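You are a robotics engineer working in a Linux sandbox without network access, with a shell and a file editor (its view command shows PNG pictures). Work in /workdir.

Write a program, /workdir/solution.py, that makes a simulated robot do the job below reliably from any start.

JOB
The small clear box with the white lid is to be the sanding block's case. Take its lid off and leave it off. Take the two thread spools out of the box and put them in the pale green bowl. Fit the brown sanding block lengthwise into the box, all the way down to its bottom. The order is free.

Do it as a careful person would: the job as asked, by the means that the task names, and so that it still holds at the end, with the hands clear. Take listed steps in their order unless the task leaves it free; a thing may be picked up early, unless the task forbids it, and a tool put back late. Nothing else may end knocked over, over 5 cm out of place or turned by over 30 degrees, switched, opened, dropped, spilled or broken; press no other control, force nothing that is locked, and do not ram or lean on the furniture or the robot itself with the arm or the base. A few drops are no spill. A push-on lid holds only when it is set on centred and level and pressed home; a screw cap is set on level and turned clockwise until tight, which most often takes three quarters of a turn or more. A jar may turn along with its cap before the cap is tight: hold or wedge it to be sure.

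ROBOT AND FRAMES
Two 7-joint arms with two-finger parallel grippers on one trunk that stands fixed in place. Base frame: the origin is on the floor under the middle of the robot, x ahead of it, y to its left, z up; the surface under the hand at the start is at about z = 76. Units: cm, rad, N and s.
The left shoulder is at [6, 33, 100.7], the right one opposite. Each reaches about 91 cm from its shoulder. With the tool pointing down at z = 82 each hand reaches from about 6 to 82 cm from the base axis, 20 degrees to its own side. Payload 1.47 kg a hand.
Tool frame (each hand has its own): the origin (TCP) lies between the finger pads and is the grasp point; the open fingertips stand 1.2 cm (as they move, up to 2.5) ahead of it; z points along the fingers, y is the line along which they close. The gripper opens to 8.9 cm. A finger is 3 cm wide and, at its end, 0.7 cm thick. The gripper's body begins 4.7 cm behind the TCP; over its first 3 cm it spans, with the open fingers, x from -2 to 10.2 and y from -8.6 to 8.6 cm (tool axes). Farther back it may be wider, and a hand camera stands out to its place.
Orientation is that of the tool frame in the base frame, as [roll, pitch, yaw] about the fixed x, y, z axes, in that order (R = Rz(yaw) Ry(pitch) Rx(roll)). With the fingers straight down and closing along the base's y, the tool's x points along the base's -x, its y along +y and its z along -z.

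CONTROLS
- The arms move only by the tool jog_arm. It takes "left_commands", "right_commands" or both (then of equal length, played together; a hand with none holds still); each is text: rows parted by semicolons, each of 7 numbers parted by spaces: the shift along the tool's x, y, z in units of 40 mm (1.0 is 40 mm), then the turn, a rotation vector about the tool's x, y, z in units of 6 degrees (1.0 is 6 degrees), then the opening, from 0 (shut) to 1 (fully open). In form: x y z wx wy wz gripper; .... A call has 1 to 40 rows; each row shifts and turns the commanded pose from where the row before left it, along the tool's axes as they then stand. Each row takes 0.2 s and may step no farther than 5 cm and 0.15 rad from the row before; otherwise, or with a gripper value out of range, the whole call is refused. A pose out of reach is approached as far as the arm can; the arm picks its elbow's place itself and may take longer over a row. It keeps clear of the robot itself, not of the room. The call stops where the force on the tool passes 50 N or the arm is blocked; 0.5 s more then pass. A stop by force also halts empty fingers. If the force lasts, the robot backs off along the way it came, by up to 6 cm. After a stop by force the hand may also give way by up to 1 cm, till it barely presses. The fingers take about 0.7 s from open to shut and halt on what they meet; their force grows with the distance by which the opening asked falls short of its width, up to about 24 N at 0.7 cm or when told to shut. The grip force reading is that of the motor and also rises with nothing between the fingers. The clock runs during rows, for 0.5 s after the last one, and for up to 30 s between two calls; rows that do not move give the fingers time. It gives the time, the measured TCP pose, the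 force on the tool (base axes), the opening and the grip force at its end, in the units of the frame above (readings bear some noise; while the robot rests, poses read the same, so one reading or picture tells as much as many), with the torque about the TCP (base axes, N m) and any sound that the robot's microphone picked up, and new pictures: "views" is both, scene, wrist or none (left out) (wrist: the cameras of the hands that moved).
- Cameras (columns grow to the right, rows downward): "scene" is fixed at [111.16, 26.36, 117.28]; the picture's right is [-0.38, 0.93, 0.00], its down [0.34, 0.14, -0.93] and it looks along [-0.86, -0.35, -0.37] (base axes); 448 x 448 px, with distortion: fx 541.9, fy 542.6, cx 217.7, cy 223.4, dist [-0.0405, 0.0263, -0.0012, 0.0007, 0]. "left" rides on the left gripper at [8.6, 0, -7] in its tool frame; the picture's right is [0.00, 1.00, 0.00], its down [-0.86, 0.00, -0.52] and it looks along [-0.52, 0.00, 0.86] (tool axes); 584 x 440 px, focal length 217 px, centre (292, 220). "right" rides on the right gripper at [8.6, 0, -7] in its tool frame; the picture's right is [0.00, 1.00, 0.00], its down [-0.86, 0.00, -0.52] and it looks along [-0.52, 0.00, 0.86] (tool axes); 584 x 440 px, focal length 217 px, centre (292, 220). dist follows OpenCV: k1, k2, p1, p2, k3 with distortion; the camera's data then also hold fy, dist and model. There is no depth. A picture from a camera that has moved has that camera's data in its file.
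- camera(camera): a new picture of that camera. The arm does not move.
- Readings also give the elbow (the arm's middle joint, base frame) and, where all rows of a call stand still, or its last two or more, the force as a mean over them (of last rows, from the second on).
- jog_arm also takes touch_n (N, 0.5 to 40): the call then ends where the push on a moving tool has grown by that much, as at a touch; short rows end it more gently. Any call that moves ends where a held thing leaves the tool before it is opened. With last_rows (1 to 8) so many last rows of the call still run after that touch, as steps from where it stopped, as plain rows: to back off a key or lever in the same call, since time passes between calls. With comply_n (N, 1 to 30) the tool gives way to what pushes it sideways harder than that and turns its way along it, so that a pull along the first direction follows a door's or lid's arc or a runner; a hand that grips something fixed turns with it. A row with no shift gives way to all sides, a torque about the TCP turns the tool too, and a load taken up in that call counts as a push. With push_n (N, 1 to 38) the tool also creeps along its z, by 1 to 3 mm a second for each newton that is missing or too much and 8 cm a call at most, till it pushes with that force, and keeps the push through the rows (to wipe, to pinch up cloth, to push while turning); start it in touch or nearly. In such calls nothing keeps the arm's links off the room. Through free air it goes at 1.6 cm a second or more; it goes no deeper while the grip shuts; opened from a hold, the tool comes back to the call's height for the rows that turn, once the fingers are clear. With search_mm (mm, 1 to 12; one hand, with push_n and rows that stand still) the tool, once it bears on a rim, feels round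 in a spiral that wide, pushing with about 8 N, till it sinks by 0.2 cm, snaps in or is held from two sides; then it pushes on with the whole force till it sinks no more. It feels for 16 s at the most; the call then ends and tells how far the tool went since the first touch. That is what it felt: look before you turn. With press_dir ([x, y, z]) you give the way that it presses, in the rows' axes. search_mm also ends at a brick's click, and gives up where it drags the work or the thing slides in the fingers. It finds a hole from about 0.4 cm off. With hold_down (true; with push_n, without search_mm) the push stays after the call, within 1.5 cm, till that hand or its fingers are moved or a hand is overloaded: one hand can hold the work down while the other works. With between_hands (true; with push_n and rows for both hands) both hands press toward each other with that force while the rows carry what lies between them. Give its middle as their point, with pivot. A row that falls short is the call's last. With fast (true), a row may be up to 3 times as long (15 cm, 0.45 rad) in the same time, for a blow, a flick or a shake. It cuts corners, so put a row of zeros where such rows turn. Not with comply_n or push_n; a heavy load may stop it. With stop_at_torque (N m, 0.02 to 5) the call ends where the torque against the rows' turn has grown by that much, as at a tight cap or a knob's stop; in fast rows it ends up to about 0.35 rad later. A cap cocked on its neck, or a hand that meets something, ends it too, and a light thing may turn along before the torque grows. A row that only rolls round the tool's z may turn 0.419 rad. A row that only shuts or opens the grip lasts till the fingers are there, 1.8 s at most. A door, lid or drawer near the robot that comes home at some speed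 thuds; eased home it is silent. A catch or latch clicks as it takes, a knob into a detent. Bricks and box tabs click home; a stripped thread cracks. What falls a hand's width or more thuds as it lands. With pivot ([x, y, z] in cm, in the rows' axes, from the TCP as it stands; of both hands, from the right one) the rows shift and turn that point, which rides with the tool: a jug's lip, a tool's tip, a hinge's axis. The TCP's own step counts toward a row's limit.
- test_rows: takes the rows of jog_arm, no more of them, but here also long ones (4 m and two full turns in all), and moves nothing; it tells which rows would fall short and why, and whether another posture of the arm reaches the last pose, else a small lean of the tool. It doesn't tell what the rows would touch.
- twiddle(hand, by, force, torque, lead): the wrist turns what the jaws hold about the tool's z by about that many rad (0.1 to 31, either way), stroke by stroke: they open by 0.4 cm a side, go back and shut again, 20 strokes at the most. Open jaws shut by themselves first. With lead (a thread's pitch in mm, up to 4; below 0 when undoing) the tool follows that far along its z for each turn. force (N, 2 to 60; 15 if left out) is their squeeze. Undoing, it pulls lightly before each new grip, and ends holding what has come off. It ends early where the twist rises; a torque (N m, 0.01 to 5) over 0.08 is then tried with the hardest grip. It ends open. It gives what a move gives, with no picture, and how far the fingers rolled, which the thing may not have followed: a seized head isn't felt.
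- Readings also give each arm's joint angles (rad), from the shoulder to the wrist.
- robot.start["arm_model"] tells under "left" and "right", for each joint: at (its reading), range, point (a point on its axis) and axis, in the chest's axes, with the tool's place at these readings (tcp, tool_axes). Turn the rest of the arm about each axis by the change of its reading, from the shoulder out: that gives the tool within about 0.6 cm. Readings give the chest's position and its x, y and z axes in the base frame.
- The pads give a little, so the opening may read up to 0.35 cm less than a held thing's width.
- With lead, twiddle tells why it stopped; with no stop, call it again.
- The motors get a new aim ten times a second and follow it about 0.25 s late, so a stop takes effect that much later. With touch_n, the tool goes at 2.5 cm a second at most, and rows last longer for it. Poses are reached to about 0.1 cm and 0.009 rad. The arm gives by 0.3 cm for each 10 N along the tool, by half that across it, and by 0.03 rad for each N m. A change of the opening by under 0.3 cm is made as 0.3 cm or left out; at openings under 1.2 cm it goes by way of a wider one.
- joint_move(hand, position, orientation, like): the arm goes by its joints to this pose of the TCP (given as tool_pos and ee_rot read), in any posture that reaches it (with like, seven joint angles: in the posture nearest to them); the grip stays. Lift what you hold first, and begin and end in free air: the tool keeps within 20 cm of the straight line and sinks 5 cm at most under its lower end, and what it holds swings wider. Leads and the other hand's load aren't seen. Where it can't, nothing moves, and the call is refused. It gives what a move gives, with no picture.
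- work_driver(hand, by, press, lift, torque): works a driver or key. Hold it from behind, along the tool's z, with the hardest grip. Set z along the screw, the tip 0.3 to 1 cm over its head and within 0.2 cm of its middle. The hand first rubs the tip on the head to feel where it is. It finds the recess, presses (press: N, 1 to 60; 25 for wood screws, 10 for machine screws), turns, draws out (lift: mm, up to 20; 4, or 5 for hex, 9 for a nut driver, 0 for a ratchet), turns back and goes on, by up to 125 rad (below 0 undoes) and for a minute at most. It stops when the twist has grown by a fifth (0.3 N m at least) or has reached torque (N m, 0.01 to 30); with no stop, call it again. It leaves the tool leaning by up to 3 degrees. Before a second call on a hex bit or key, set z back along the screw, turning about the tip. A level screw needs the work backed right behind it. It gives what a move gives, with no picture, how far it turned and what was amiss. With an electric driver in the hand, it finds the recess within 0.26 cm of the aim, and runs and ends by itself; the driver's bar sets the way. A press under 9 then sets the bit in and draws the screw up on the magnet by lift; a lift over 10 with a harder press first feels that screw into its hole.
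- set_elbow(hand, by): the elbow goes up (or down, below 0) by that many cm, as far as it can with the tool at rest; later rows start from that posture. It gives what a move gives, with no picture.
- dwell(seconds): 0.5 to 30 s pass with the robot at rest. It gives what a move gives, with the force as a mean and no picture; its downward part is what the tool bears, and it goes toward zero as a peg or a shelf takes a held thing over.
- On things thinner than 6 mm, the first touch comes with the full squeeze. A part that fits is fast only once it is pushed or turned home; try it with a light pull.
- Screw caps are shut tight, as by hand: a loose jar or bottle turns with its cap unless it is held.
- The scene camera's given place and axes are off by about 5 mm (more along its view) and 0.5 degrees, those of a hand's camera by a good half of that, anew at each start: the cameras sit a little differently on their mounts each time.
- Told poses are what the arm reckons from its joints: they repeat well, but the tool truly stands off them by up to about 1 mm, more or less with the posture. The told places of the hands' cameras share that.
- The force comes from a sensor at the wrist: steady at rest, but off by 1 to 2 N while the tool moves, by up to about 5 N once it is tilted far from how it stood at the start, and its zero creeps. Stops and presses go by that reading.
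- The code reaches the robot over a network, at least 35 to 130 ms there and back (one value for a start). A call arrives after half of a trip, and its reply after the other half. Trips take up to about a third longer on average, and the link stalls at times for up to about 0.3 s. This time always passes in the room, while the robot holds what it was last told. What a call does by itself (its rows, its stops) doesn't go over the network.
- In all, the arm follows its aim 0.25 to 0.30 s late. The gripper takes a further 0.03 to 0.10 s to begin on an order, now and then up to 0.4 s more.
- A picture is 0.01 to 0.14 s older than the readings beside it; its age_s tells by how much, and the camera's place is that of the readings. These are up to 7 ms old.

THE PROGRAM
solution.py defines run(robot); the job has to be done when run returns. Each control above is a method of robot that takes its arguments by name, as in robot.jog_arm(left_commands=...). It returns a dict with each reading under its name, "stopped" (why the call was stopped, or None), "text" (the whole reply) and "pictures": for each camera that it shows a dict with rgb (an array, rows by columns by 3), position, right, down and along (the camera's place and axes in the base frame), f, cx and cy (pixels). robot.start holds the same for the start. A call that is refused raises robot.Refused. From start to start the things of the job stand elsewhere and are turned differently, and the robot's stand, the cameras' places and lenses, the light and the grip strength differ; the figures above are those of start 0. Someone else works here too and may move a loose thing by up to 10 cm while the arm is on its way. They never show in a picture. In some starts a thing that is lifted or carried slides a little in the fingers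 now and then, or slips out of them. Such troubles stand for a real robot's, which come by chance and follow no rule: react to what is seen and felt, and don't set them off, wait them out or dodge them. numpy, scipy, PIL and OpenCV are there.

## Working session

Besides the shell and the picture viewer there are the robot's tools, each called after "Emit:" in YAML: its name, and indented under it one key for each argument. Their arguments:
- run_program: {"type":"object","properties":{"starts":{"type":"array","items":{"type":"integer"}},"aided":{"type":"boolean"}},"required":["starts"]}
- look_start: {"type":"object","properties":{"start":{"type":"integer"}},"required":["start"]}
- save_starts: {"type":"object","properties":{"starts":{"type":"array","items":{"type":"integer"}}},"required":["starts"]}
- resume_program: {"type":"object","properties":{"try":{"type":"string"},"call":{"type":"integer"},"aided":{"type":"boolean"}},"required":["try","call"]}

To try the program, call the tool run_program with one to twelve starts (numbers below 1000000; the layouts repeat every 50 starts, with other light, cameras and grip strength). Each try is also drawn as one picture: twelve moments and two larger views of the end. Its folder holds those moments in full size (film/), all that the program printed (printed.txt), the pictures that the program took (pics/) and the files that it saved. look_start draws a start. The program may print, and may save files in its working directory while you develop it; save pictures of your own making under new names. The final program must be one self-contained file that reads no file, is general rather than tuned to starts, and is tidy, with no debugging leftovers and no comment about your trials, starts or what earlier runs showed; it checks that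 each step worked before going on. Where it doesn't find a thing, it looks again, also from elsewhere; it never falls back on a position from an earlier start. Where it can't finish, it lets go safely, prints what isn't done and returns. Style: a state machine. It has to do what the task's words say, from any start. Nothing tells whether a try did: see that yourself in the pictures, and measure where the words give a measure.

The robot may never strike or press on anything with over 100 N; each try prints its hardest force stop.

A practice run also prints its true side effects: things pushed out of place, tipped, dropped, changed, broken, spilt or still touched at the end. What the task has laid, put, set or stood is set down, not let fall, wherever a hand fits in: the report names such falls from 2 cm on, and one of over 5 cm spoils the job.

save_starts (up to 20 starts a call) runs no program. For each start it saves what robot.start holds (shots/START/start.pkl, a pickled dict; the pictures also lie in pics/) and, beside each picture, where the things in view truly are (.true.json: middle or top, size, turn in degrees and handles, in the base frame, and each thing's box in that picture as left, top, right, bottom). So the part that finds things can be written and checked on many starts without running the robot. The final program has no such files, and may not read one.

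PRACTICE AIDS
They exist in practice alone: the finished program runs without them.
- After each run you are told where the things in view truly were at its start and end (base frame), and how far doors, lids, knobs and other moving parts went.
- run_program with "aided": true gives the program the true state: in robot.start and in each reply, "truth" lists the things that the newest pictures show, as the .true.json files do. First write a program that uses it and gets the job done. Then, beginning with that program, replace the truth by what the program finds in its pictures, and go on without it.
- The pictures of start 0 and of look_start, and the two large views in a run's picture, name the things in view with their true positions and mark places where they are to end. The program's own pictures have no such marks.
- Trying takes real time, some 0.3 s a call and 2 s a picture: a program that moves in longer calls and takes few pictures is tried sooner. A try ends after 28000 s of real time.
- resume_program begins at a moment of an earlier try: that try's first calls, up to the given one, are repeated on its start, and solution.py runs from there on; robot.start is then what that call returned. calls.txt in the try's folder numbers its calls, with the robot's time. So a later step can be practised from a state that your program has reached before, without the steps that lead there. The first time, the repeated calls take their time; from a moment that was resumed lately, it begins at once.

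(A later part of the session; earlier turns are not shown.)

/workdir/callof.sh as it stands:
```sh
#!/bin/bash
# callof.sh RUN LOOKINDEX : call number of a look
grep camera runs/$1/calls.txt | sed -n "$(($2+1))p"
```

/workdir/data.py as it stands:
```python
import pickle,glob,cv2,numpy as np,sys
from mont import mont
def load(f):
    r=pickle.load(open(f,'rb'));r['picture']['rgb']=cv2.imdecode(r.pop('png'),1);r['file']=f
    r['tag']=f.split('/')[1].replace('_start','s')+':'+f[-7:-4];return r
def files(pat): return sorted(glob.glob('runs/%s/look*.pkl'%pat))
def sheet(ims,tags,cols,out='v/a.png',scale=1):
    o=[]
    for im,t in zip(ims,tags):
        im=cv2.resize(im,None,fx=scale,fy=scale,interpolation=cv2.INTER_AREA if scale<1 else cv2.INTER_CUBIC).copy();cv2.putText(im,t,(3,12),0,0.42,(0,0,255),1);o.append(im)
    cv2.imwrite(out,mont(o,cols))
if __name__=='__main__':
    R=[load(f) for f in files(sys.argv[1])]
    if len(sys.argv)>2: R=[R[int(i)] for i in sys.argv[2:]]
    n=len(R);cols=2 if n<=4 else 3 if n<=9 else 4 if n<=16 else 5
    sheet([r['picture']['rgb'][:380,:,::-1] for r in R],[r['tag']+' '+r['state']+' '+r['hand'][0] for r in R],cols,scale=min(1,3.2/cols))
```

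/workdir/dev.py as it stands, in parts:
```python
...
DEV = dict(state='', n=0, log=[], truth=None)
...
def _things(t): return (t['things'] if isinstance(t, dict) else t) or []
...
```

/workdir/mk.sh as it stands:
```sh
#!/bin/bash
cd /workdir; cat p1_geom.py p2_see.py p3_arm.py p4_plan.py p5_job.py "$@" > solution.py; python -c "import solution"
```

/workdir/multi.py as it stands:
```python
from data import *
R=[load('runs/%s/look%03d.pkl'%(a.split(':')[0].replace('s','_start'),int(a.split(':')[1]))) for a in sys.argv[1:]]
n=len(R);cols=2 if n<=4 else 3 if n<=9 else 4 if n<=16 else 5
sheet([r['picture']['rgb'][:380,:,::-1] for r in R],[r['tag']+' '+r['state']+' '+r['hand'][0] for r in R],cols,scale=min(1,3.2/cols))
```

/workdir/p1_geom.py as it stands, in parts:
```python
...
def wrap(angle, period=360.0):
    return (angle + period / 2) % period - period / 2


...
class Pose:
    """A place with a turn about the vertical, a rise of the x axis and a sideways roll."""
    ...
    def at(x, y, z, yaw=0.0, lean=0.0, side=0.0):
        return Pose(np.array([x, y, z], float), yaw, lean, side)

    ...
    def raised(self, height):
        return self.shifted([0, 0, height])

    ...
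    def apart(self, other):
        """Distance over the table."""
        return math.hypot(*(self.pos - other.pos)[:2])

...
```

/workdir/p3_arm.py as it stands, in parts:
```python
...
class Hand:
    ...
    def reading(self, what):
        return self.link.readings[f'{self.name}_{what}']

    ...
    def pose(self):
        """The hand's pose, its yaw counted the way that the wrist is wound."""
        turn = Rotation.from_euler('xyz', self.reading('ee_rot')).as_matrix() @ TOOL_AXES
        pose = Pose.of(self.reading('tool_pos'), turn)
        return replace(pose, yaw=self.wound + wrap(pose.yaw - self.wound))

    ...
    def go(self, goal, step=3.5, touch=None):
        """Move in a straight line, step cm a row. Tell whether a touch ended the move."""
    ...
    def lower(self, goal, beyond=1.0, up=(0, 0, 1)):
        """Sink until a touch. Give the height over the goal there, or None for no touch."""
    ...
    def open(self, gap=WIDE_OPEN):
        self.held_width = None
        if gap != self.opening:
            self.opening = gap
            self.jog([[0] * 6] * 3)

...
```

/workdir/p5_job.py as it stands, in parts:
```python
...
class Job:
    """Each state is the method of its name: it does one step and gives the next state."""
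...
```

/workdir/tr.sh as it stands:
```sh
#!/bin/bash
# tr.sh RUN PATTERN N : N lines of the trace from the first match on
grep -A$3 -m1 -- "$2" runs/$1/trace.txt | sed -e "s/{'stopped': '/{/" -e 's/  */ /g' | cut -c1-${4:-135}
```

Emit:
run_program:
  starts: [69,71,72,73,74]
  aided: true

```text
start 69: the program ran to its end; ended at 323 s after 180 calls; force stops 0; side effects: none; picture: runs/035_start69/film.png
truly, at the start (base frame, cm): notions box middle [53.0, -10.0, 79.0], turned 0.0 degrees; thread spool middle [50.0, -10.0, 78.5], turned -90.0 degrees; bead bowl middle [41.8, 23.1, 78.6], turned -18.0 degrees; thread spool middle [56.0, -10.0, 78.5], turned -90.0 degrees; sanding block middle [61.0, 3.4, 77.5], turned -119.0 degrees; lid middle [53.0, -10.0, 81.9], turned 0.0 degrees; spring clamp middle [64.3, 25.5, 76.5], turned -75.0 degrees; fifth clamp jaw middle [65.5, 26.2, 76.5], turned to -0.0 degrees (shut 0.0, open 34.0); spring clamp middle [66.3, 32.0, 76.5], turned -24.0 degrees; fourth clamp jaw middle [66.5, 33.3, 76.5], turned to -0.0 degrees (shut 0.0, open 34.0); spring clamp middle [65.6, 37.3, 76.5], turned 22.0 degrees; third clamp jaw middle [64.8, 38.4, 76.5], turned to -0.0 degrees (shut 0.0, open 34.0); glue stick middle [72.3, -29.9, 77.4], slid to 0.0 (shut 0.0, open 6.0)
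truly, at the end (base frame, cm): notions box middle [53.0, -9.7, 79.0], turned -1.0 degrees; thread spool middle [43.8, 22.6, 77.8], turned 165.0 degrees; bead bowl middle [42.1, 23.1, 78.6], turned -17.0 degrees; thread spool middle [40.6, 23.4, 77.8], turned -14.0 degrees; sanding block middle [61.1, 3.3, 77.5], turned -121.0 degrees; lid middle [53.8, -27.8, 77.8], turned 0.0 degrees; first clamp jaw middle [65.4, 49.1, 76.5], turned to -0.0 degrees (shut 0.0, open 34.0); spring clamp middle [66.0, 47.8, 76.5], turned 10.0 degrees; second clamp jaw middle [66.2, 44.3, 76.5], turned to -0.0 degrees (shut 0.0, open 34.0); spring clamp middle [66.2, 42.9, 76.5], turned -12.0 degrees; third clamp jaw middle [64.8, 38.4, 76.5], turned to -0.0 degrees (shut 0.0, open 34.0); spring clamp middle [65.6, 37.3, 76.5], turned 22.0 degrees; fourth clamp jaw middle [66.5, 33.3, 76.5], turned to -0.0 degrees (shut 0.0, open 34.0); spring clamp middle [66.3, 32.0, 76.5], turned -24.0 degrees; spring clamp middle [64.3, 25.5, 76.5], turned -75.0 degrees; fifth clamp jaw middle [65.5, 26.2, 76.5], turned to -0.0 degrees (shut 0.0, open 34.0)
truly, parts that move: fifth clamp jaw turns from 0 (shut) to 34 (open) degrees: -0 at the start, -0 to -0 on the way, -0 at the end; fourth clamp jaw turns from 0 (shut) to 34 (open) degrees: -0 at the start, -0 to -0 on the way, -0 at the end; third clamp jaw turns from 0 (shut) to 34 (open) degrees: -0 at the start, -0 to -0 on the way, -0 at the end; glue stick slides from 0 (shut) to 60 (open) mm: 0 at the start, 0 to 0 on the way, 0 at the end; first clamp jaw turns from 0 (shut) to 34 (open) degrees: -0 at the start, -0 to -0 on the way, -0 at the end; second clamp jaw turns from 0 (shut) to 34 (open) degrees: -0 at the start, -0 to -0 on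 the way, -0 at the end; glue gun switch slides from 0 (shut) to 6 (open) mm: -0 at the start, -0 to -0 on the way, -0 at the end; glue gun trigger turns from 0 (shut) to 17 (open) degrees: -0 at the start, -0 to -0 on the way, -0 at the end
drop yellow box
n12 PUT_SPOOL: dropped
n17 PUT_SPOOL: the left hand fell short of its goal
aside yellow direct
drop green box
n21 PUT_SPOOL: dropped
! see n27 PUT_SPOOL green: None | ([53.5, -11.1, 77.8], -111.0, 90)
! see n29 PUT_SPOOL green: None | ([53.5, -11.1, 77.8], -111.0, 90)
drop green table
n34 PUT_SPOOL: dropped
Not done: the block down in the box
looks 41 cpu 22 press []

start 71: the program ran to its end; ended at 320 s after 177 calls; force stops 0; side effects: thread spool is still touched; picture: runs/035_start71/film.png
truly, at the start (base frame, cm): notions box middle [58.0, -10.0, 79.0], turned 0.0 degrees; thread spool middle [55.0, -10.0, 78.5], turned -90.0 degrees; bead bowl middle [52.4, 23.1, 78.6], turned -57.0 degrees; thread spool middle [61.0, -10.0, 78.5], turned -90.0 degrees; sanding block middle [73.0, 6.5, 77.5], turned -93.0 degrees; lid middle [58.0, -10.0, 81.9], turned 0.0 degrees; spring clamp middle [69.3, 25.5, 76.5], turned -75.0 degrees; fifth clamp jaw middle [70.5, 26.1, 76.5], turned to -0.0 degrees (shut 0.0, open 34.0); spring clamp middle [71.3, 32.0, 76.5], turned -24.0 degrees; fourth clamp jaw middle [71.5, 33.3, 76.5], turned to -0.0 degrees (shut 0.0, open 34.0); spring clamp middle [70.6, 37.3, 76.5], turned 22.0 degrees; third clamp jaw middle [69.8, 38.4, 76.5], turned to -0.0 degrees (shut 0.0, open 34.0)
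truly, at the end (base frame, cm): notions box middle [58.9, -9.9, 79.0], turned 0.0 degrees; thread spool middle [54.4, 22.5, 77.8], turned -102.0 degrees; bead bowl middle [53.3, 22.8, 78.6], turned -59.0 degrees; thread spool middle [40.0, 53.7, 103.5], turned 90.0 degrees; sanding block middle [73.0, 6.5, 77.5], turned -93.0 degrees; lid middle [57.8, -29.8, 77.8], turned 0.0 degrees; first clamp jaw middle [70.4, 49.1, 76.5], turned to -0.0 degrees (shut 0.0, open 34.0); spring clamp middle [71.0, 47.8, 76.5], turned 10.0 degrees; spring clamp middle [71.2, 42.9, 76.5], turned -12.0 degrees; second clamp jaw middle [71.2, 44.3, 76.5], turned to -0.0 degrees (shut 0.0, open 34.0); third clamp jaw middle [69.8, 38.4, 76.5], turned to -0.0 degrees (shut 0.0, open 34.0); spring clamp middle [70.6, 37.3, 76.5], turned 22.0 degrees
truly, parts that move: fifth clamp jaw turns from 0 (shut) to 34 (open) degrees: -0 at the start, -0 to -0 on the way, -0 at the end; fourth clamp jaw turns from 0 (shut) to 34 (open) degrees: -0 at the start, -0 to -0 on the way, -0 at the end; third clamp jaw turns from 0 (shut) to 34 (open) degrees: -0 at the start, -0 to -0 on the way, -0 at the end; first clamp jaw turns from 0 (shut) to 34 (open) degrees: -0 at the start, -0 to -0 on the way, -0 at the end; second clamp jaw turns from 0 (shut) to 34 (open) degrees: -0 at the start, -0 to -0 on the way, -0 at the end; glue stick slides from 0 (shut) to 60 (open) mm: 0 at the start, 0 to 0 on the way, 0 at the end; glue gun switch slides from 0 (shut) to 6 (open) mm: -0 at the start, -0 to -0 on the way, -0 at the end; glue gun trigger turns from 0 (shut) to 17 (open) degrees: -0 at the start, -0 to -0 on the way, -0 at the end
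drop yellow box
n12 PUT_SPOOL: dropped
drop green box
n17 PUT_SPOOL: dropped
! see n18 CHECK_LID green: 52.6 -11.9 78.5 y0 l0 s0 | ([52.9, -10.6, 78.8], 176.0, 43)
drop yellow box
n22 PUT_SPOOL: dropped
! see n23 CHECK_LID green: 52.7 -12.0 78.5 y0 l0 s0 | ([52.9, -10.6, 78.8], 175.0, 44)
! see n26 PICK_SPOOL yellow: 61.3 -9.1 77.6 y8 l90 s0 | ([61.4, -10.4, 77.8], 35.0, 90)
n29 PICK_SPOOL: the fingers do not get round the green spool
n33 PICK_SPOOL: the left fingers stopped at 1.7 cm
! see n34 CHECK_LID green: None | ([47.8, -6.4, 95.6], 128.0, 68)
Not done: both spools in the bowl; the block down in the box
looks 49 cpu 21 press []

start 72: the program ran to its end; ended at 512 s after 275 calls; force stops 0; side effects: none; picture: runs/035_start72/film.png
truly, at the start (base frame, cm): notions box middle [58.0, -15.0, 79.0], turned 0.0 degrees; thread spool middle [55.0, -15.0, 78.5], turned -90.0 degrees; bead bowl middle [54.1, -1.2, 78.6], turned 177.0 degrees; thread spool middle [61.0, -15.0, 78.5], turned -90.0 degrees; sanding block middle [66.1, 11.8, 77.5], turned -168.0 degrees; lid middle [58.0, -15.0, 81.9], turned 0.0 degrees
truly, at the end (base frame, cm): notions box middle [59.1, -15.8, 79.0], turned -1.0 degrees; thread spool middle [55.3, -0.5, 77.8], turned 66.0 degrees; bead bowl middle [54.3, -0.8, 78.6], turned -179.0 degrees; thread spool middle [54.7, -2.7, 78.5], turned -11.0 degrees; sanding block middle [66.1, 11.8, 77.5], turned -168.0 degrees; lid middle [57.9, -33.6, 77.8], turned 0.0 degrees
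truly, parts that move: first clamp jaw turns from 0 (shut) to 34 (open) degrees: -0 at the start, -0 to -0 on the way, -0 at the end; second clamp jaw turns from 0 (shut) to 34 (open) degrees: -0 at the start, -0 to -0 on the way, -0 at the end; third clamp jaw turns from 0 (shut) to 34 (open) degrees: -0 at the start, -0 to -0 on the way, -0 at the end; fourth clamp jaw turns from 0 (shut) to 34 (open) degrees: -0 at the start, -0 to -0 on the way, -0 at the end; fifth clamp jaw turns from 0 (shut) to 34 (open) degrees: -0 at the start, -0 to -0 on the way, -0 at the end; glue stick slides from 0 (shut) to 60 (open) mm: 0 at the start, 0 to 0 on the way, 0 at the end
drop yellow box
n12 PUT_SPOOL: dropped
drop green table
n17 PUT_SPOOL: dropped
! see n20 PICK_SPOOL yellow: None | ([57.7, -13.1, 77.8], 89.0, 90)
! see n22 PICK_SPOOL yellow: None | ([57.7, -13.1, 77.8], 89.0, 90)
! see n24 PICK_SPOOL yellow: None | ([57.7, -13.1, 77.8], 89.0, 90)
! see n26 PICK_SPOOL yellow: None | ([57.7, -13.1, 77.8], 89.0, 90)
! see n28 PICK_SPOOL yellow: None | ([57.7, -13.1, 77.8], 89.0, 90)
! see n30 PICK_SPOOL yellow: None | ([57.7, -13.1, 77.8], 89.0, 90)
n32 PICK_SPOOL: the fingers do not get round the yellow spool
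drop yellow box
n44 PUT_SPOOL: dropped
drop green box
n53 PUT_SPOOL: dropped
n58 PICK_SPOOL: the right fingers stopped at 1.6 cm
Not done: the block down in the box
looks 69 cpu 39 press []

start 73: the program ran to its end; ended at 424 s after 247 calls; force stops 0; side effects: none; picture: runs/035_start73/film.png
truly, at the start (base frame, cm): notions box middle [63.0, -10.0, 79.0], turned 0.0 degrees; thread spool middle [60.0, -10.0, 78.5], turned -90.0 degrees; bead bowl middle [52.2, 5.1, 78.6], turned -157.0 degrees; thread spool middle [66.0, -10.0, 78.5], turned -90.0 degrees; sanding block middle [76.8, 2.0, 77.5], turned -95.0 degrees; lid middle [63.0, -10.0, 81.9], turned 0.0 degrees
truly, at the end (base frame, cm): notions box middle [63.2, -10.3, 79.0], turned -1.0 degrees; thread spool middle [52.0, 3.8, 79.4], turned -168.0 degrees; bead bowl middle [52.2, 5.1, 78.6], turned -157.0 degrees; thread spool middle [51.9, 3.9, 77.8], turned 125.0 degrees; sanding block middle [76.8, 2.0, 77.5], turned -95.0 degrees; lid middle [63.7, -27.8, 77.8], turned 1.0 degrees
truly, parts that move: first clamp jaw turns from 0 (shut) to 34 (open) degrees: -0 at the start, -0 to -0 on the way, -0 at the end; third clamp jaw turns from 0 (shut) to 34 (open) degrees: -0 at the start, -0 to -0 on the way, -0 at the end; fourth clamp jaw turns from 0 (shut) to 34 (open) degrees: -0 at the start, -0 to -0 on the way, -0 at the end; second clamp jaw turns from 0 (shut) to 34 (open) degrees: -0 at the start, -0 to -0 on the way, -0 at the end; fifth clamp jaw turns from 0 (shut) to 34 (open) degrees: -0 at the start, -0 to -0 on the way, -0 at the end; glue stick slides from 0 (shut) to 60 (open) mm: 0 at the start, 0 to 0 on the way, 0 at the end; glue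 gun trigger turns from 0 (shut) to 17 (open) degrees: -0 at the start, -0 to -0 on the way, -0 at the end; glue gun switch slides from 0 (shut) to 6 (open) mm: -0 at the start, -0 to -0 on the way, -0 at the end
drop yellow box
n12 PUT_SPOOL: dropped
drop green box
n17 PUT_SPOOL: dropped
drop green box
n22 PUT_SPOOL: dropped
n25 PICK_SPOOL: the fingers do not get round the yellow spool
! see n28 PICK_SPOOL green: 60.3 -11.4 77.6 y88 l90 s0 | ([60.3, -10.5, 77.8], 174.0, 90)
! see n32 PICK_SPOOL yellow: 65.5 -11.9 77.6 y-4 l90 s0 | ([65.1, -10.4, 77.8], 158.0, 90)
drop yellow box
n35 PUT_SPOOL: dropped
Not done: both spools in the bowl; the block down in the box
looks 63 cpu 26 press []

start 74: the program ran to its end; ended at 712 s after 398 calls; force stops 0; side effects: none; picture: runs/035_start74/film.png
truly, at the start (base frame, cm): notions box middle [58.0, -10.0, 79.0], turned 0.0 degrees; thread spool middle [55.0, -10.0, 78.5], turned -90.0 degrees; bead bowl middle [59.5, 26.0, 78.6], turned 84.0 degrees; thread spool middle [61.0, -10.0, 78.5], turned -90.0 degrees; sanding block middle [58.0, 0.4, 77.5], turned 172.0 degrees; lid middle [58.0, -10.0, 81.9], turned 0.0 degrees; spring clamp middle [69.3, 25.5, 76.5], turned -75.0 degrees; fifth clamp jaw middle [70.5, 26.2, 76.5], turned to -0.0 degrees (shut 0.0, open 34.0); spring clamp middle [71.3, 32.0, 76.5], turned -24.0 degrees; fourth clamp jaw middle [71.5, 33.3, 76.5], turned to -0.0 degrees (shut 0.0, open 34.0); spring clamp middle [70.6, 37.3, 76.5], turned 22.0 degrees; third clamp jaw middle [69.8, 38.4, 76.5], turned to -0.0 degrees (shut 0.0, open 34.0)
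truly, at the end (base frame, cm): notions box middle [60.5, -10.2, 79.0], turned -1.0 degrees; thread spool middle [58.5, -10.7, 78.5], turned 100.0 degrees; bead bowl middle [59.4, 25.8, 78.6], turned 85.0 degrees; thread spool middle [57.6, 26.0, 77.8], turned 173.0 degrees; sanding block middle [58.0, 0.4, 77.5], turned 172.0 degrees; lid middle [57.7, -30.1, 77.8], turned 0.0 degrees; spring clamp middle [70.6, 37.3, 76.5], turned 22.0 degrees; spring clamp middle [71.3, 32.0, 76.5], turned -24.0 degrees
truly, parts that move: fifth clamp jaw turns from 0 (shut) to 34 (open) degrees: -0 at the start, -0 to -0 on the way, -0 at the end; fourth clamp jaw turns from 0 (shut) to 34 (open) degrees: -0 at the start, -0 to -0 on the way, -0 at the end; third clamp jaw turns from 0 (shut) to 34 (open) degrees: -0 at the start, -0 to -0 on the way, -0 at the end; first clamp jaw turns from 0 (shut) to 34 (open) degrees: -0 at the start, -0 to -0 on the way, -0 at the end; second clamp jaw turns from 0 (shut) to 34 (open) degrees: -0 at the start, -0 to -0 on the way, -0 at the end; glue stick slides from 0 (shut) to 60 (open) mm: 0 at the start, 0 to 0 on the way, 0 at the end; glue gun trigger turns from 0 (shut) to 17 (open) degrees: -0 at the start, -0 to -0 on the way, -0 at the end; glue gun switch slides from 0 (shut) to 6 (open) mm: -0 at the start, -0 to -0 on the way, -0 at the end
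drop yellow box
n12 PUT_SPOOL: dropped
drop green box
n17 PUT_SPOOL: dropped
n22 PICK_SPOOL: the right fingers stopped at 2.9 cm
drop yellow box
n27 PUT_SPOOL: dropped
n32 PICK_SPOOL: the right fingers stopped at 0.7 cm
drop green box
n37 PUT_SPOOL: dropped
n44 PICK_SPOOL: the fingers do not get round the yellow spool
n52 PICK_SPOOL: the fingers do not get round the yellow spool
n61 PICK_SPOOL: the fingers do not get round the yellow spool
n69 PICK_SPOOL: the fingers do not get round the yellow spool
n77 PICK_SPOOL: the fingers do not get round the yellow spool
n85 PICK_SPOOL: the fingers do not get round the yellow spool
n89 PICK_SPOOL: the left hand lost what it held
Not done: both spools in the bowl; the block down in the box
looks 89 cpu 58 press []
```

```bash
cd /workdir && ./tr.sh 035_start74 'see n39 ' 26 110; ./tr.sh 035_start74 'see n30 ' 7 110; ./callof.sh 033_start64 29
```

```text
 see n39 CHECK_SPOOLS bowl: 59.6 25.9 76.0 y0 l0 s0 | ([59.5, 26.0, 78.6], 84.0, 0)
PICK_SPOOL 303s n40
 307.7 l [ 56.61 -10.66 88.98] -62 -0 10 F [-0.4, 0.1, 0.1] gap 5.21 
 308.7 l [ 56.49 -10.6 86.56] -62 0 10 F [-0.1, 0.6, 0.5] gap 5.21 
 see n40 PICK_SPOOL green: 57.2 -8.8 77.6 y32 l90 s0 | ([57.4, -9.0, 77.8], 120.0, 90)
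 310.0 l [ 56.4 -10.45 86.54] -58 0 10 F [0.2, 0.3, 0.4] gap 5.21 
 313.1 l [57.3 -9.92 80.56] -58 0 10 F [-0.2, 0.3, 0.5] gap 5.21 4 
 315.3 l [57.39 -9.76 79.48] -58 0 10 F [0.4, 0.3, 0.4] gap 5.21 3 
 see n41 PICK_SPOOL green: 57.3 -8.3 77.6 y28 l90 s0 | ([57.3, -8.9, 77.8], 121.0, 90)
 317.2 l [57.4 -9.74 79.47] -58 0 10 F [-0.1, 0.1, 0.4] gap 4.55 
 319.0 l [ 56.33 -10.33 86.5 ] -58 0 10 F [0.1, 0.3, 0.2] gap 4.55 
 319.8 l [ 56.32 -10.42 87.53] -58 0 10 F [0.1, 0.3, -0.1] gap 4.55 
PUT_SPOOL 320s n42 left [ 57.62 -10.04 79.4 ] -62 0 10 5.2 16.9
 322.8 l [58.68 26.1 87.57] -8 0 -0 F [0.0, 0.0, 0.5] gap 4.55 
 see n42 PUT_SPOOL bowl: 59.7 25.9 76.0 y0 l0 s0 | ([59.5, 26.0, 78.6], 84.0, 0)
 323.6 l [58.86 26.02 87.46] -8 -0 0 F [0.2, 0.4, 0.3] gap 4.55 
 326.8 l [58.87 26.03 81.23] -8 -0 0 F [0.3, 0.1, 0.2] gap 4.55 4 
 329.9 l [58.89 25.98 79.86] -8 0 0 F [0.1, 0.4, 1.0] gap 4.55 3 {stopped in row 13 (left hand): the force on 
 331.3 l [58.88 25.99 79.86] -8 0 0 F [0.0, 0.5, 0.5] gap 5.39 
 334.0 l [58.86 25.97 88.91] -8 0 0 F [0.2, 0.2, 0.5] gap 5.39 
CHECK_SPOOLS 334s n43
 335.5 l [48.7 25.97 96.05] 0 22 -0 F [0.3, 0.0, 0.0] gap 5.42 
 see n43 CHECK_SPOOLS bowl: 59.5 25.8 76.0 y0 l0 s0 | ([59.4, 25.8, 78.6], 85.0, 0)
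 see n43 CHECK_SPOOLS green: 57.6 26.0 77.6 y80 l90 s0 | ([57.6, 26.0, 77.8], 173.0, 90)
PICK_SPOOL 336s n44
DRAG_CLEAR 336s n44
 338.5 l [48.73 25.97 96.03] 0 22 -0 F [0.1, 0.3, 0.1] gap 0.0 
 see n30 PICK_SPOOL yellow: 52.6 -9.6 77.6 y-8 l90 s0 | ([52.7, -9.7, 77.8], -97.0, 90)
 238.4 r [ 57.14 -12.41 86.5 ] 112 20 20 F [0.0, -0.3, 0.2] gap 6.09 
 241.4 r [ 54.59 -11.2 81.35] 112 20 20 F [0.1, -0.4, -0.3] gap 6.09 4 
 243.7 r [ 54.23 -11. 80.18] 112 20 20 F [-0.1, -0.1, 0.3] gap 6.09 3 
 see n31 PICK_SPOOL yellow: 52.4 -9.9 77.6 y-8 l90 s0 | ([52.4, -9.9, 77.8], -97.0, 90)
 245.9 r [ 54.38 -11.02 80.5 ] 112 20 20 F [0.6, -0.6, 5.6] gap 0.66 
RECOVER 246s n32
 247.9 r [ 54.38 -11.03 80.51] 112 20 20 F [0.1, -0.5, 0.2] gap 3.81 
136 242.3 s camera
```

```bash
cd /workdir && grep 'see n\(3[89]\|4[4-9]\|5[0-3]\) .*yellow' runs/035_start74/trace.txt | cut -c1-110 | sed -e 's/  */ /g'; python multi.py 035s74:38 035s74:44 035s74:46 035s74:47 035s74:48 035s72:20
cat > dev_x.py <<'EOF'

def run(robot):
    job = Job(robot); DEV['job'] = job; DEV['state'] = 'X'
    for h in job.hands.values(): h.wound = 0
    L = job.hands['left']; L.opening = 4.4
    def spool():
        T = [o for o in _things(robot.camera(camera='left')['truth']) if o['name'] == 'thread spool']
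        return min(T, key=lambda o: L.pose.apart(Pose.at(*o['centre'])))
    for to, off, low in [(t, o, 0) for t in (2.3, 2.05) for o in (0, 0.15, -0.2, 0.35)] + [(0, o, 0) for o in (0.6, 0.4, 0, 0.15, -0.2)]:
        o = spool()
        p = Pose.at(*o['centre'][:2], 79.08, wrap(o['yaw']+90, 180)) * Pose.at(off, 0, 0)
        L.go(p.raised(3)); L.go(p, step=1)
        L.open(to); g = L.gap
        L.go(p.raised(3)); z1 = spool()['centre'][2]; L.go(p.raised(0.3), step=1)
        L.open(3.7); L.open(4.4); L.go(p.raised(4)); z2 = spool()['centre'][2]
        print(to, off, 'gap', g, 'lifted', z1, 'after', z2)
        if z2 > 78:
            print('stuck')
            print(L.lower(p, 1)); L.open(0); L.go(p.raised(-1), step=.1, touch=8); print(L.pose.pos, L.reading('ft_force')); L.open(4.4); L.go(p.raised(4)); z2 = spool()['centre'][2]; print('pressed', z2)
            if z2 > 78: break
EOF
./mk.sh dev.py dev_x.py
```

```text
 see n38 CHECK_LID yellow: 51.8 -10.5 77.6 y16 l90 s0 | ([51.6, -10.4, 77.8], -74.0, 90)
 see n44 DRAG_CLEAR yellow: 53.2 -10.2 77.6 y40 l90 s0 | ([53.1, -10.2, 77.8], 129.0, 90)
 see n46 PICK_SPOOL yellow: 53.0 -10.2 77.6 y40 l90 s0 | ([53.1, -10.2, 77.8], 129.0, 90)
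 see n47 PICK_SPOOL yellow: 52.9 -10.1 77.6 y36 l90 s0 | ([53.1, -10.2, 77.8], 128.0, 90)
 see n48 PICK_SPOOL yellow: 53.0 -10.2 77.6 y36 l90 s0 | ([53.1, -10.2, 77.8], 128.0, 90)
 see n49 PICK_SPOOL yellow: 52.9 -10.1 77.6 y36 l90 s0 | ([53.1, -10.2, 77.8], 128.0, 90)
 see n50 PICK_SPOOL yellow: 52.9 -10.2 77.6 y36 l90 s0 | ([53.1, -10.2, 77.8], 128.0, 90)
 see n51 PICK_SPOOL yellow: 52.9 -10.2 77.6 y36 l90 s0 | ([53.1, -10.2, 77.8], 128.0, 90)
 see n52 DRAG_CLEAR yellow: 55.4 -9.8 77.6 y40 l90 s0 | ([55.2, -9.9, 77.8], 129.0, 90)
```

View /workdir/v/a.png

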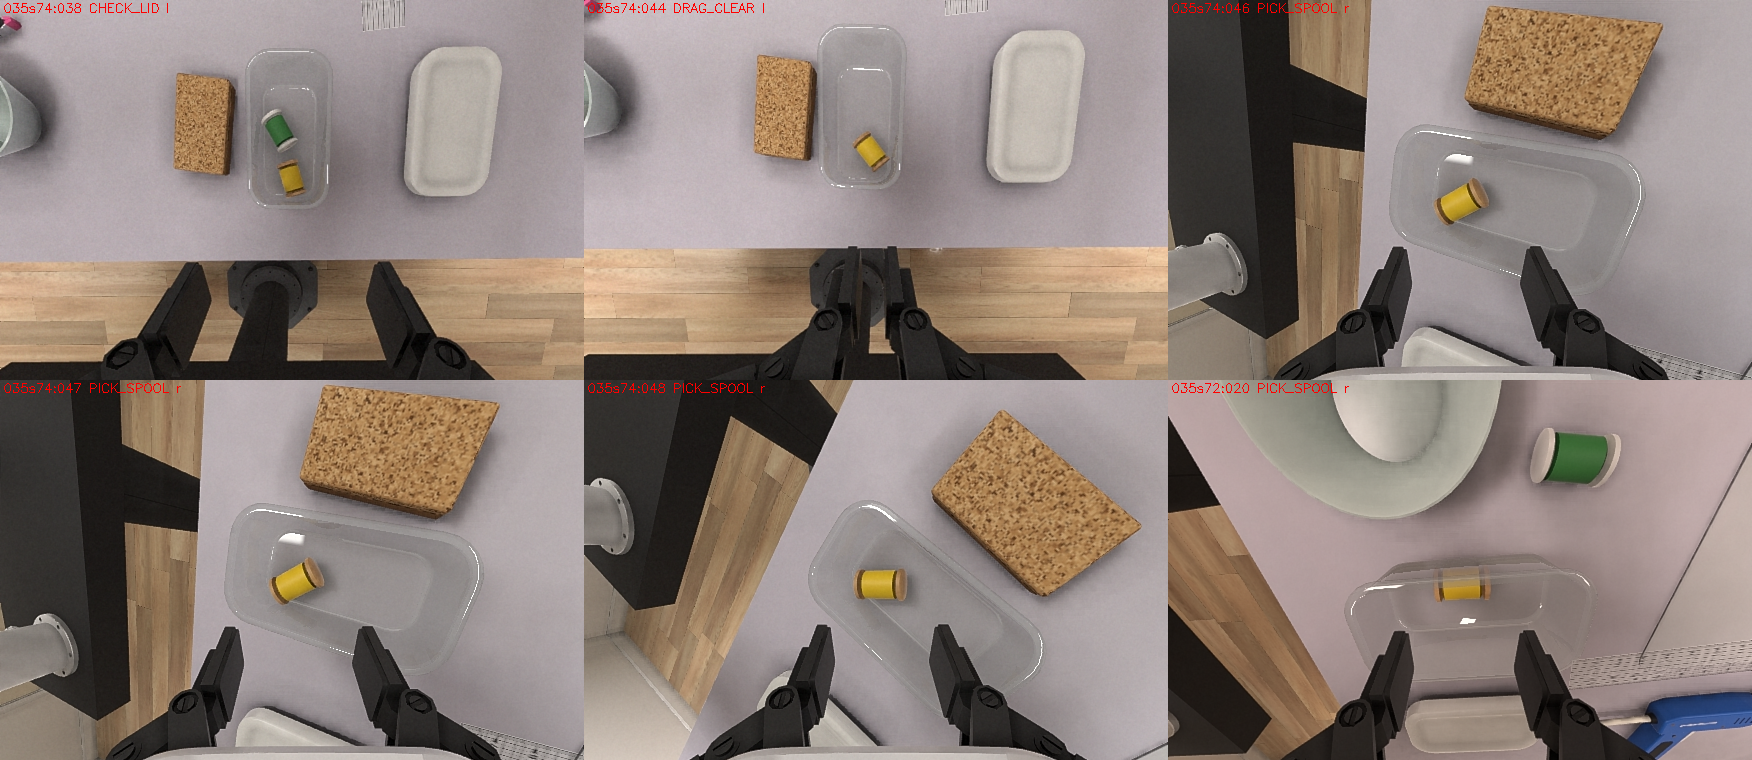

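Emit:
resume_program:
  try: "033_start64"
  call: 136
  aided: true

```text
start 64: the program crashed; ended at 290 s after 51 calls; force stops 0; side effects: thread spool is still touched; picture: runs/036_start64/film.png
truly, at the start (base frame, cm): notions box middle [63.0, -10.0, 79.0], turned 0.0 degrees; thread spool middle [60.0, -10.0, 78.5], turned -90.0 degrees; bead bowl middle [60.1, 33.6, 78.6], turned 65.0 degrees; thread spool middle [66.0, -10.0, 78.5], turned -90.0 degrees; sanding block middle [67.3, 12.3, 77.5], turned 171.0 degrees; lid middle [63.0, -10.0, 81.9], turned 0.0 degrees; spring clamp middle [74.3, 25.5, 76.5], turned -75.0 degrees; fifth clamp jaw middle [75.5, 26.1, 76.5], turned to -0.0 degrees (shut 0.0, open 34.0)
truly, at the end (base frame, cm): notions box middle [63.1, -10.4, 79.0], turned 2.0 degrees; thread spool middle [47.4, 16.2, 77.4], turned -58.0 degrees; bead bowl middle [60.1, 33.6, 78.6], turned 65.0 degrees; thread spool middle [66.1, -10.3, 78.5], turned -88.0 degrees; sanding block middle [67.3, 12.3, 77.5], turned 171.0 degrees; spring clamp middle [74.3, 25.5, 76.5], turned -75.0 degrees; fifth clamp jaw middle [75.5, 26.1, 76.5], turned to -0.0 degrees (shut 0.0, open 34.0); spring clamp middle [76.3, 32.0, 76.5], turned -24.0 degrees; fourth clamp jaw middle [76.5, 33.3, 76.5], turned to -0.0 degrees (shut 0.0, open 34.0); spring clamp middle [75.6, 37.3, 76.5], turned 22.0 degrees; third clamp jaw middle [74.8, 38.4, 76.5], turned to -0.0 degrees (shut 0.0, open 34.0); spring clamp middle [76.2, 42.9, 76.5], turned -12.0 degrees; lid middle [61.9, -30.1, 77.8], turned 0.0 degrees; second clamp jaw middle [76.2, 44.3, 76.5], turned to -0.0 degrees (shut 0.0, open 34.0); spring clamp middle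 [76.0, 47.8, 76.5], turned 10.0 degrees; first clamp jaw middle [75.4, 49.1, 76.5], turned to -0.0 degrees (shut 0.0, open 34.0)
truly, parts that move: fifth clamp jaw turns from 0 (shut) to 34 (open) degrees: -0 at the start, -0 to -0 on the way, -0 at the end; first clamp jaw turns from 0 (shut) to 34 (open) degrees: -0 at the start, -0 to -0 on the way, -0 at the end; third clamp jaw turns from 0 (shut) to 34 (open) degrees: -0 at the start, -0 to -0 on the way, -0 at the end; fourth clamp jaw turns from 0 (shut) to 34 (open) degrees: -0 at the start, -0 to -0 on the way, -0 at the end; second clamp jaw turns from 0 (shut) to 34 (open) degrees: -0 at the start, -0 to -0 on the way, -0 at the end; glue stick slides from 0 (shut) to 60 (open) mm: 0 at the start, 0 to 0 on the way, 0 at the end
2.3 0 gap 2.31 lifted 77.4 after 77.4
2.3 0.15 gap 2.31 lifted 77.4 after 77.4
2.3 -0.2 gap 2.31 lifted 77.4 after 77.4
2.3 0.35 gap 2.75 lifted 80.3 after 77.4
Traceback (most recent call last):
  File "solution.py", line 1660, in run
    L.go(p.raised(3)); z1 = spool()['centre'][2]; L.go(p.raised(0.3), step=1)
                                                  ~~~~^^^^^^^^^^^^^^^^^^^^^^^
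  File "solution.py", line 692, in go
    raise Setback(f'the {self.name} hand fell short of its goal')
<run_path>.Setback: the left hand fell short of its goal
```

```bash
cd /workdir && wc -l p*.py dev*.py && cat mk.sh tr.sh callof.sh && cat p1_geom.py
```

```text
  167 p1_geom.py
  443 p2_see.py
    5 p2_stub.py
  128 p3_arm.py
  288 p4_plan.py
  548 p5_job.py
    6 pics.py
    9 pm.py
   72 dev.py
   10 dev_cramp.py
   24 dev_drop.py
    9 dev_lid.py
    7 dev_resume.py
   44 dev_spools.py
   24 dev_truth.py
   20 dev_x.py
 1804 total
#!/bin/bash
cd /workdir; cat p1_geom.py p2_see.py p3_arm.py p4_plan.py p5_job.py "$@" > solution.py; python -c "import solution"
#!/bin/bash
# tr.sh RUN PATTERN N : N lines of the trace from the first match on
grep -A$3 -m1 -- "$2" runs/$1/trace.txt | sed -e "s/{'stopped': '/{/" -e 's/  */ /g' | cut -c1-${4:-135}
#!/bin/bash
# callof.sh RUN LOOKINDEX : call number of a look
grep camera runs/$1/calls.txt | sed -n "$(($2+1))p"
"""Make the clear box the sanding block's case.

A state machine pulls the lid off the box and lays it aside, puts the two thread spools
in the bowl and fits the block into the box. Things are found by fitting their outlines
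to the pictures of the hand cameras. Lengths are in cm, angles in degrees, forces in N.
"""
import math
from dataclasses import dataclass, replace
from enum import Enum, auto
from functools import cached_property, lru_cache
from itertools import product

import cv2
import numpy as np
from scipy.spatial.transform import Rotation

# The things. An outline is a rounded rectangle: half length, half width, corner radius.
TABLE = 76.0
BOTTOM = TABLE + 0.4
BOX_RIM = (8.1, 4.5, 2.9)
BOX_MOUTH = (6.95, 3.75, 2.3)
BOX_FOOT = (6.2, 3.4, 2.2)
BOX_HEIGHT = 6.1
LID_RIM = (8.4, 4.9, 3.1)
LID_ON_BOX = TABLE + 6.8
LID_ON_TABLE = TABLE + 2.7
BOWL_RADIUS = 5.9
BOWL_FOOT = 3.3
BOWL_HEIGHT = 5.1
BLOCK_HALF = np.array([5.5, 3.1, 1.5])
SPOOL_RADIUS = 1.4
SPOOL_HALF = 2.15
THREAD_RADIUS = 1.25
THREADS = ('yellow', 'green')
FLANGES = {'yellow': 'brown', 'green': 'white'}

# The robot. A hand's frame has x toward its camera and z from the fingers to the wrist.
SIDES = {'left': 1, 'right': -1}
TOOL_AXES = np.diag([1.0, -1.0, -1.0])
WIDE_OPEN = 8.88
FINGER_HALF = 1.5
TRAVEL_HEIGHT = TABLE + 13.0


class Setback(Exception):
    """A step did not have the effect that it should have."""


class Cramped(Setback):
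    """The fingers have no room round a thing."""


# ---------------------------------------------------------------------------- geometry

def wrap(angle, period=360.0):
    return (angle + period / 2) % period - period / 2


@dataclass(frozen=True, eq=False)
class Pose:
    """A place with a turn about the vertical, a rise of the x axis and a sideways roll."""
    pos: np.ndarray
    yaw: float = 0.0
    lean: float = 0.0
    side: float = 0.0

    @staticmethod
    def at(x, y, z, yaw=0.0, lean=0.0, side=0.0):
        return Pose(np.array([x, y, z], float), yaw, lean, side)

    @staticmethod
    def of(pos, turn):
        yaw = math.degrees(math.atan2(-turn[0, 1], turn[1, 1]))
        tilt = Pose.at(0, 0, 0, -yaw).turn @ turn
        lean, side = np.degrees(np.arctan2([-tilt[0, 2], tilt[2, 1]], [tilt[0, 0], tilt[1, 1]]))
        return Pose(np.array(pos, float), yaw, lean, side)

    @cached_property
    def turn(self):
        (cy, sy), (cs, ss), (cl, sl) = [(math.cos(a), math.sin(a)) for a in
                                        map(math.radians, (self.yaw, self.side, self.lean))]
        return (np.array([[cy, -sy, 0], [sy, cy, 0], [0, 0, 1]])
                @ np.array([[cl, 0, -sl], [-ss * sl, cs, -ss * cl], [cs * sl, ss, cs * cl]]))

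    def world(self, points):
        return np.asarray(points) @ self.turn.T + self.pos

    def local(self, points):
        return (np.asarray(points) - self.pos) @ self.turn

    def __mul__(self, other):
        return Pose.of(self.world(other.pos), self.turn @ other.turn)

    def inverse(self):
        return Pose.of(self.local([0, 0, 0]), self.turn.T)

    def shifted(self, shift):
        return replace(self, pos=self.pos + shift)

    def raised(self, height):
        return self.shifted([0, 0, height])

    def backed(self, distance):
        """Moved along its own z, as a hand is that draws back."""
        return self.shifted(distance * self.turn[:, 2])

    def at_height(self, z):
        return self.raised(z - self.pos[2])

    def levelled(self, z):
        return Pose(self.pos, self.yaw).at_height(z)

    @property
    def tilt(self):
        return math.degrees(math.acos(np.clip(self.turn[2, 2], -1, 1)))

    def apart(self, other):
        """Distance over the table."""
        return math.hypot(*(self.pos - other.pos)[:2])

    def is_near(self, other, distance=1.0, angle=9.0):
        between = Rotation.from_matrix(self.turn.T @ other.turn).magnitude()
        return np.linalg.norm(self.pos - other.pos) < distance and math.degrees(between) < angle


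def outline_distance(xy, outline):
    """Distance of points from an outline, negative inside it."""
    length, width, radius = outline
    q = np.abs(xy) - [length - radius, width - radius]
    return np.linalg.norm(np.maximum(q, 0), axis=-1) + np.minimum(q.max(axis=-1), 0) - radius


def fingertip(gap):
    """How far the fingertips stand ahead of the grasp point."""
    return float(np.interp(gap, [0, 1.3, 2.7, 4.5, 6.2, 7.1, 8.0, WIDE_OPEN],
                           [2.45, 2.53, 2.51, 2.35, 2.06, 1.87, 1.58, 1.21]))


@lru_cache(maxsize=None)
def hand_points(gap):
    """Points on the fingers, the palm and the camera of a hand, in the hand's frame."""
    heights = np.arange(0, 8.1, 0.5)
    thickness = np.interp(heights, [0, 1.8, 3.8, 6, 8], [0.7, 1.3, 1.5, 3.3, 4.2])
    fingers = [(x, sign * (gap / 2 + part * t), h - fingertip(gap))
               for h, t in zip(heights, thickness)
               for x, sign, part in product((-FINGER_HALF, 0, FINGER_HALF), (-1, 1), (0, 0.5, 1))]
    palm = [*product((-2, 2), range(-4, 5, 2), [4.7]),
            *product((-4, 4), range(-6, 7, 2), (8, 11)),
            *product([-6], (-2, 0, 2), (11, 14, 17))]
    camera = [*product((7, 10.2), (-1.5, 1.5), [5.5])]
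    return np.array(fingers + palm + camera)


def spare_reach(name, pose):
    """How much farther the arm could stretch at this pose of its hand."""
    offset = pose.pos - [6.0, 33.0 * SIDES[name], 100.7]
    if abs(wrap(pose.yaw - math.degrees(math.atan2(offset[1], offset[0])))) > 135:
        return -math.inf
    wrist = offset @ pose.turn + [0, 0, 24.7]
    return 63.5 - math.hypot(math.hypot(wrist[0], wrist[1]) - 7.6, wrist[2])


def heading(name, pose):
    """Direction from an arm's shoulder to a pose."""
    return math.degrees(math.atan2(pose.pos[1] - 33.0 * SIDES[name], pose.pos[0] - 6.0))
```

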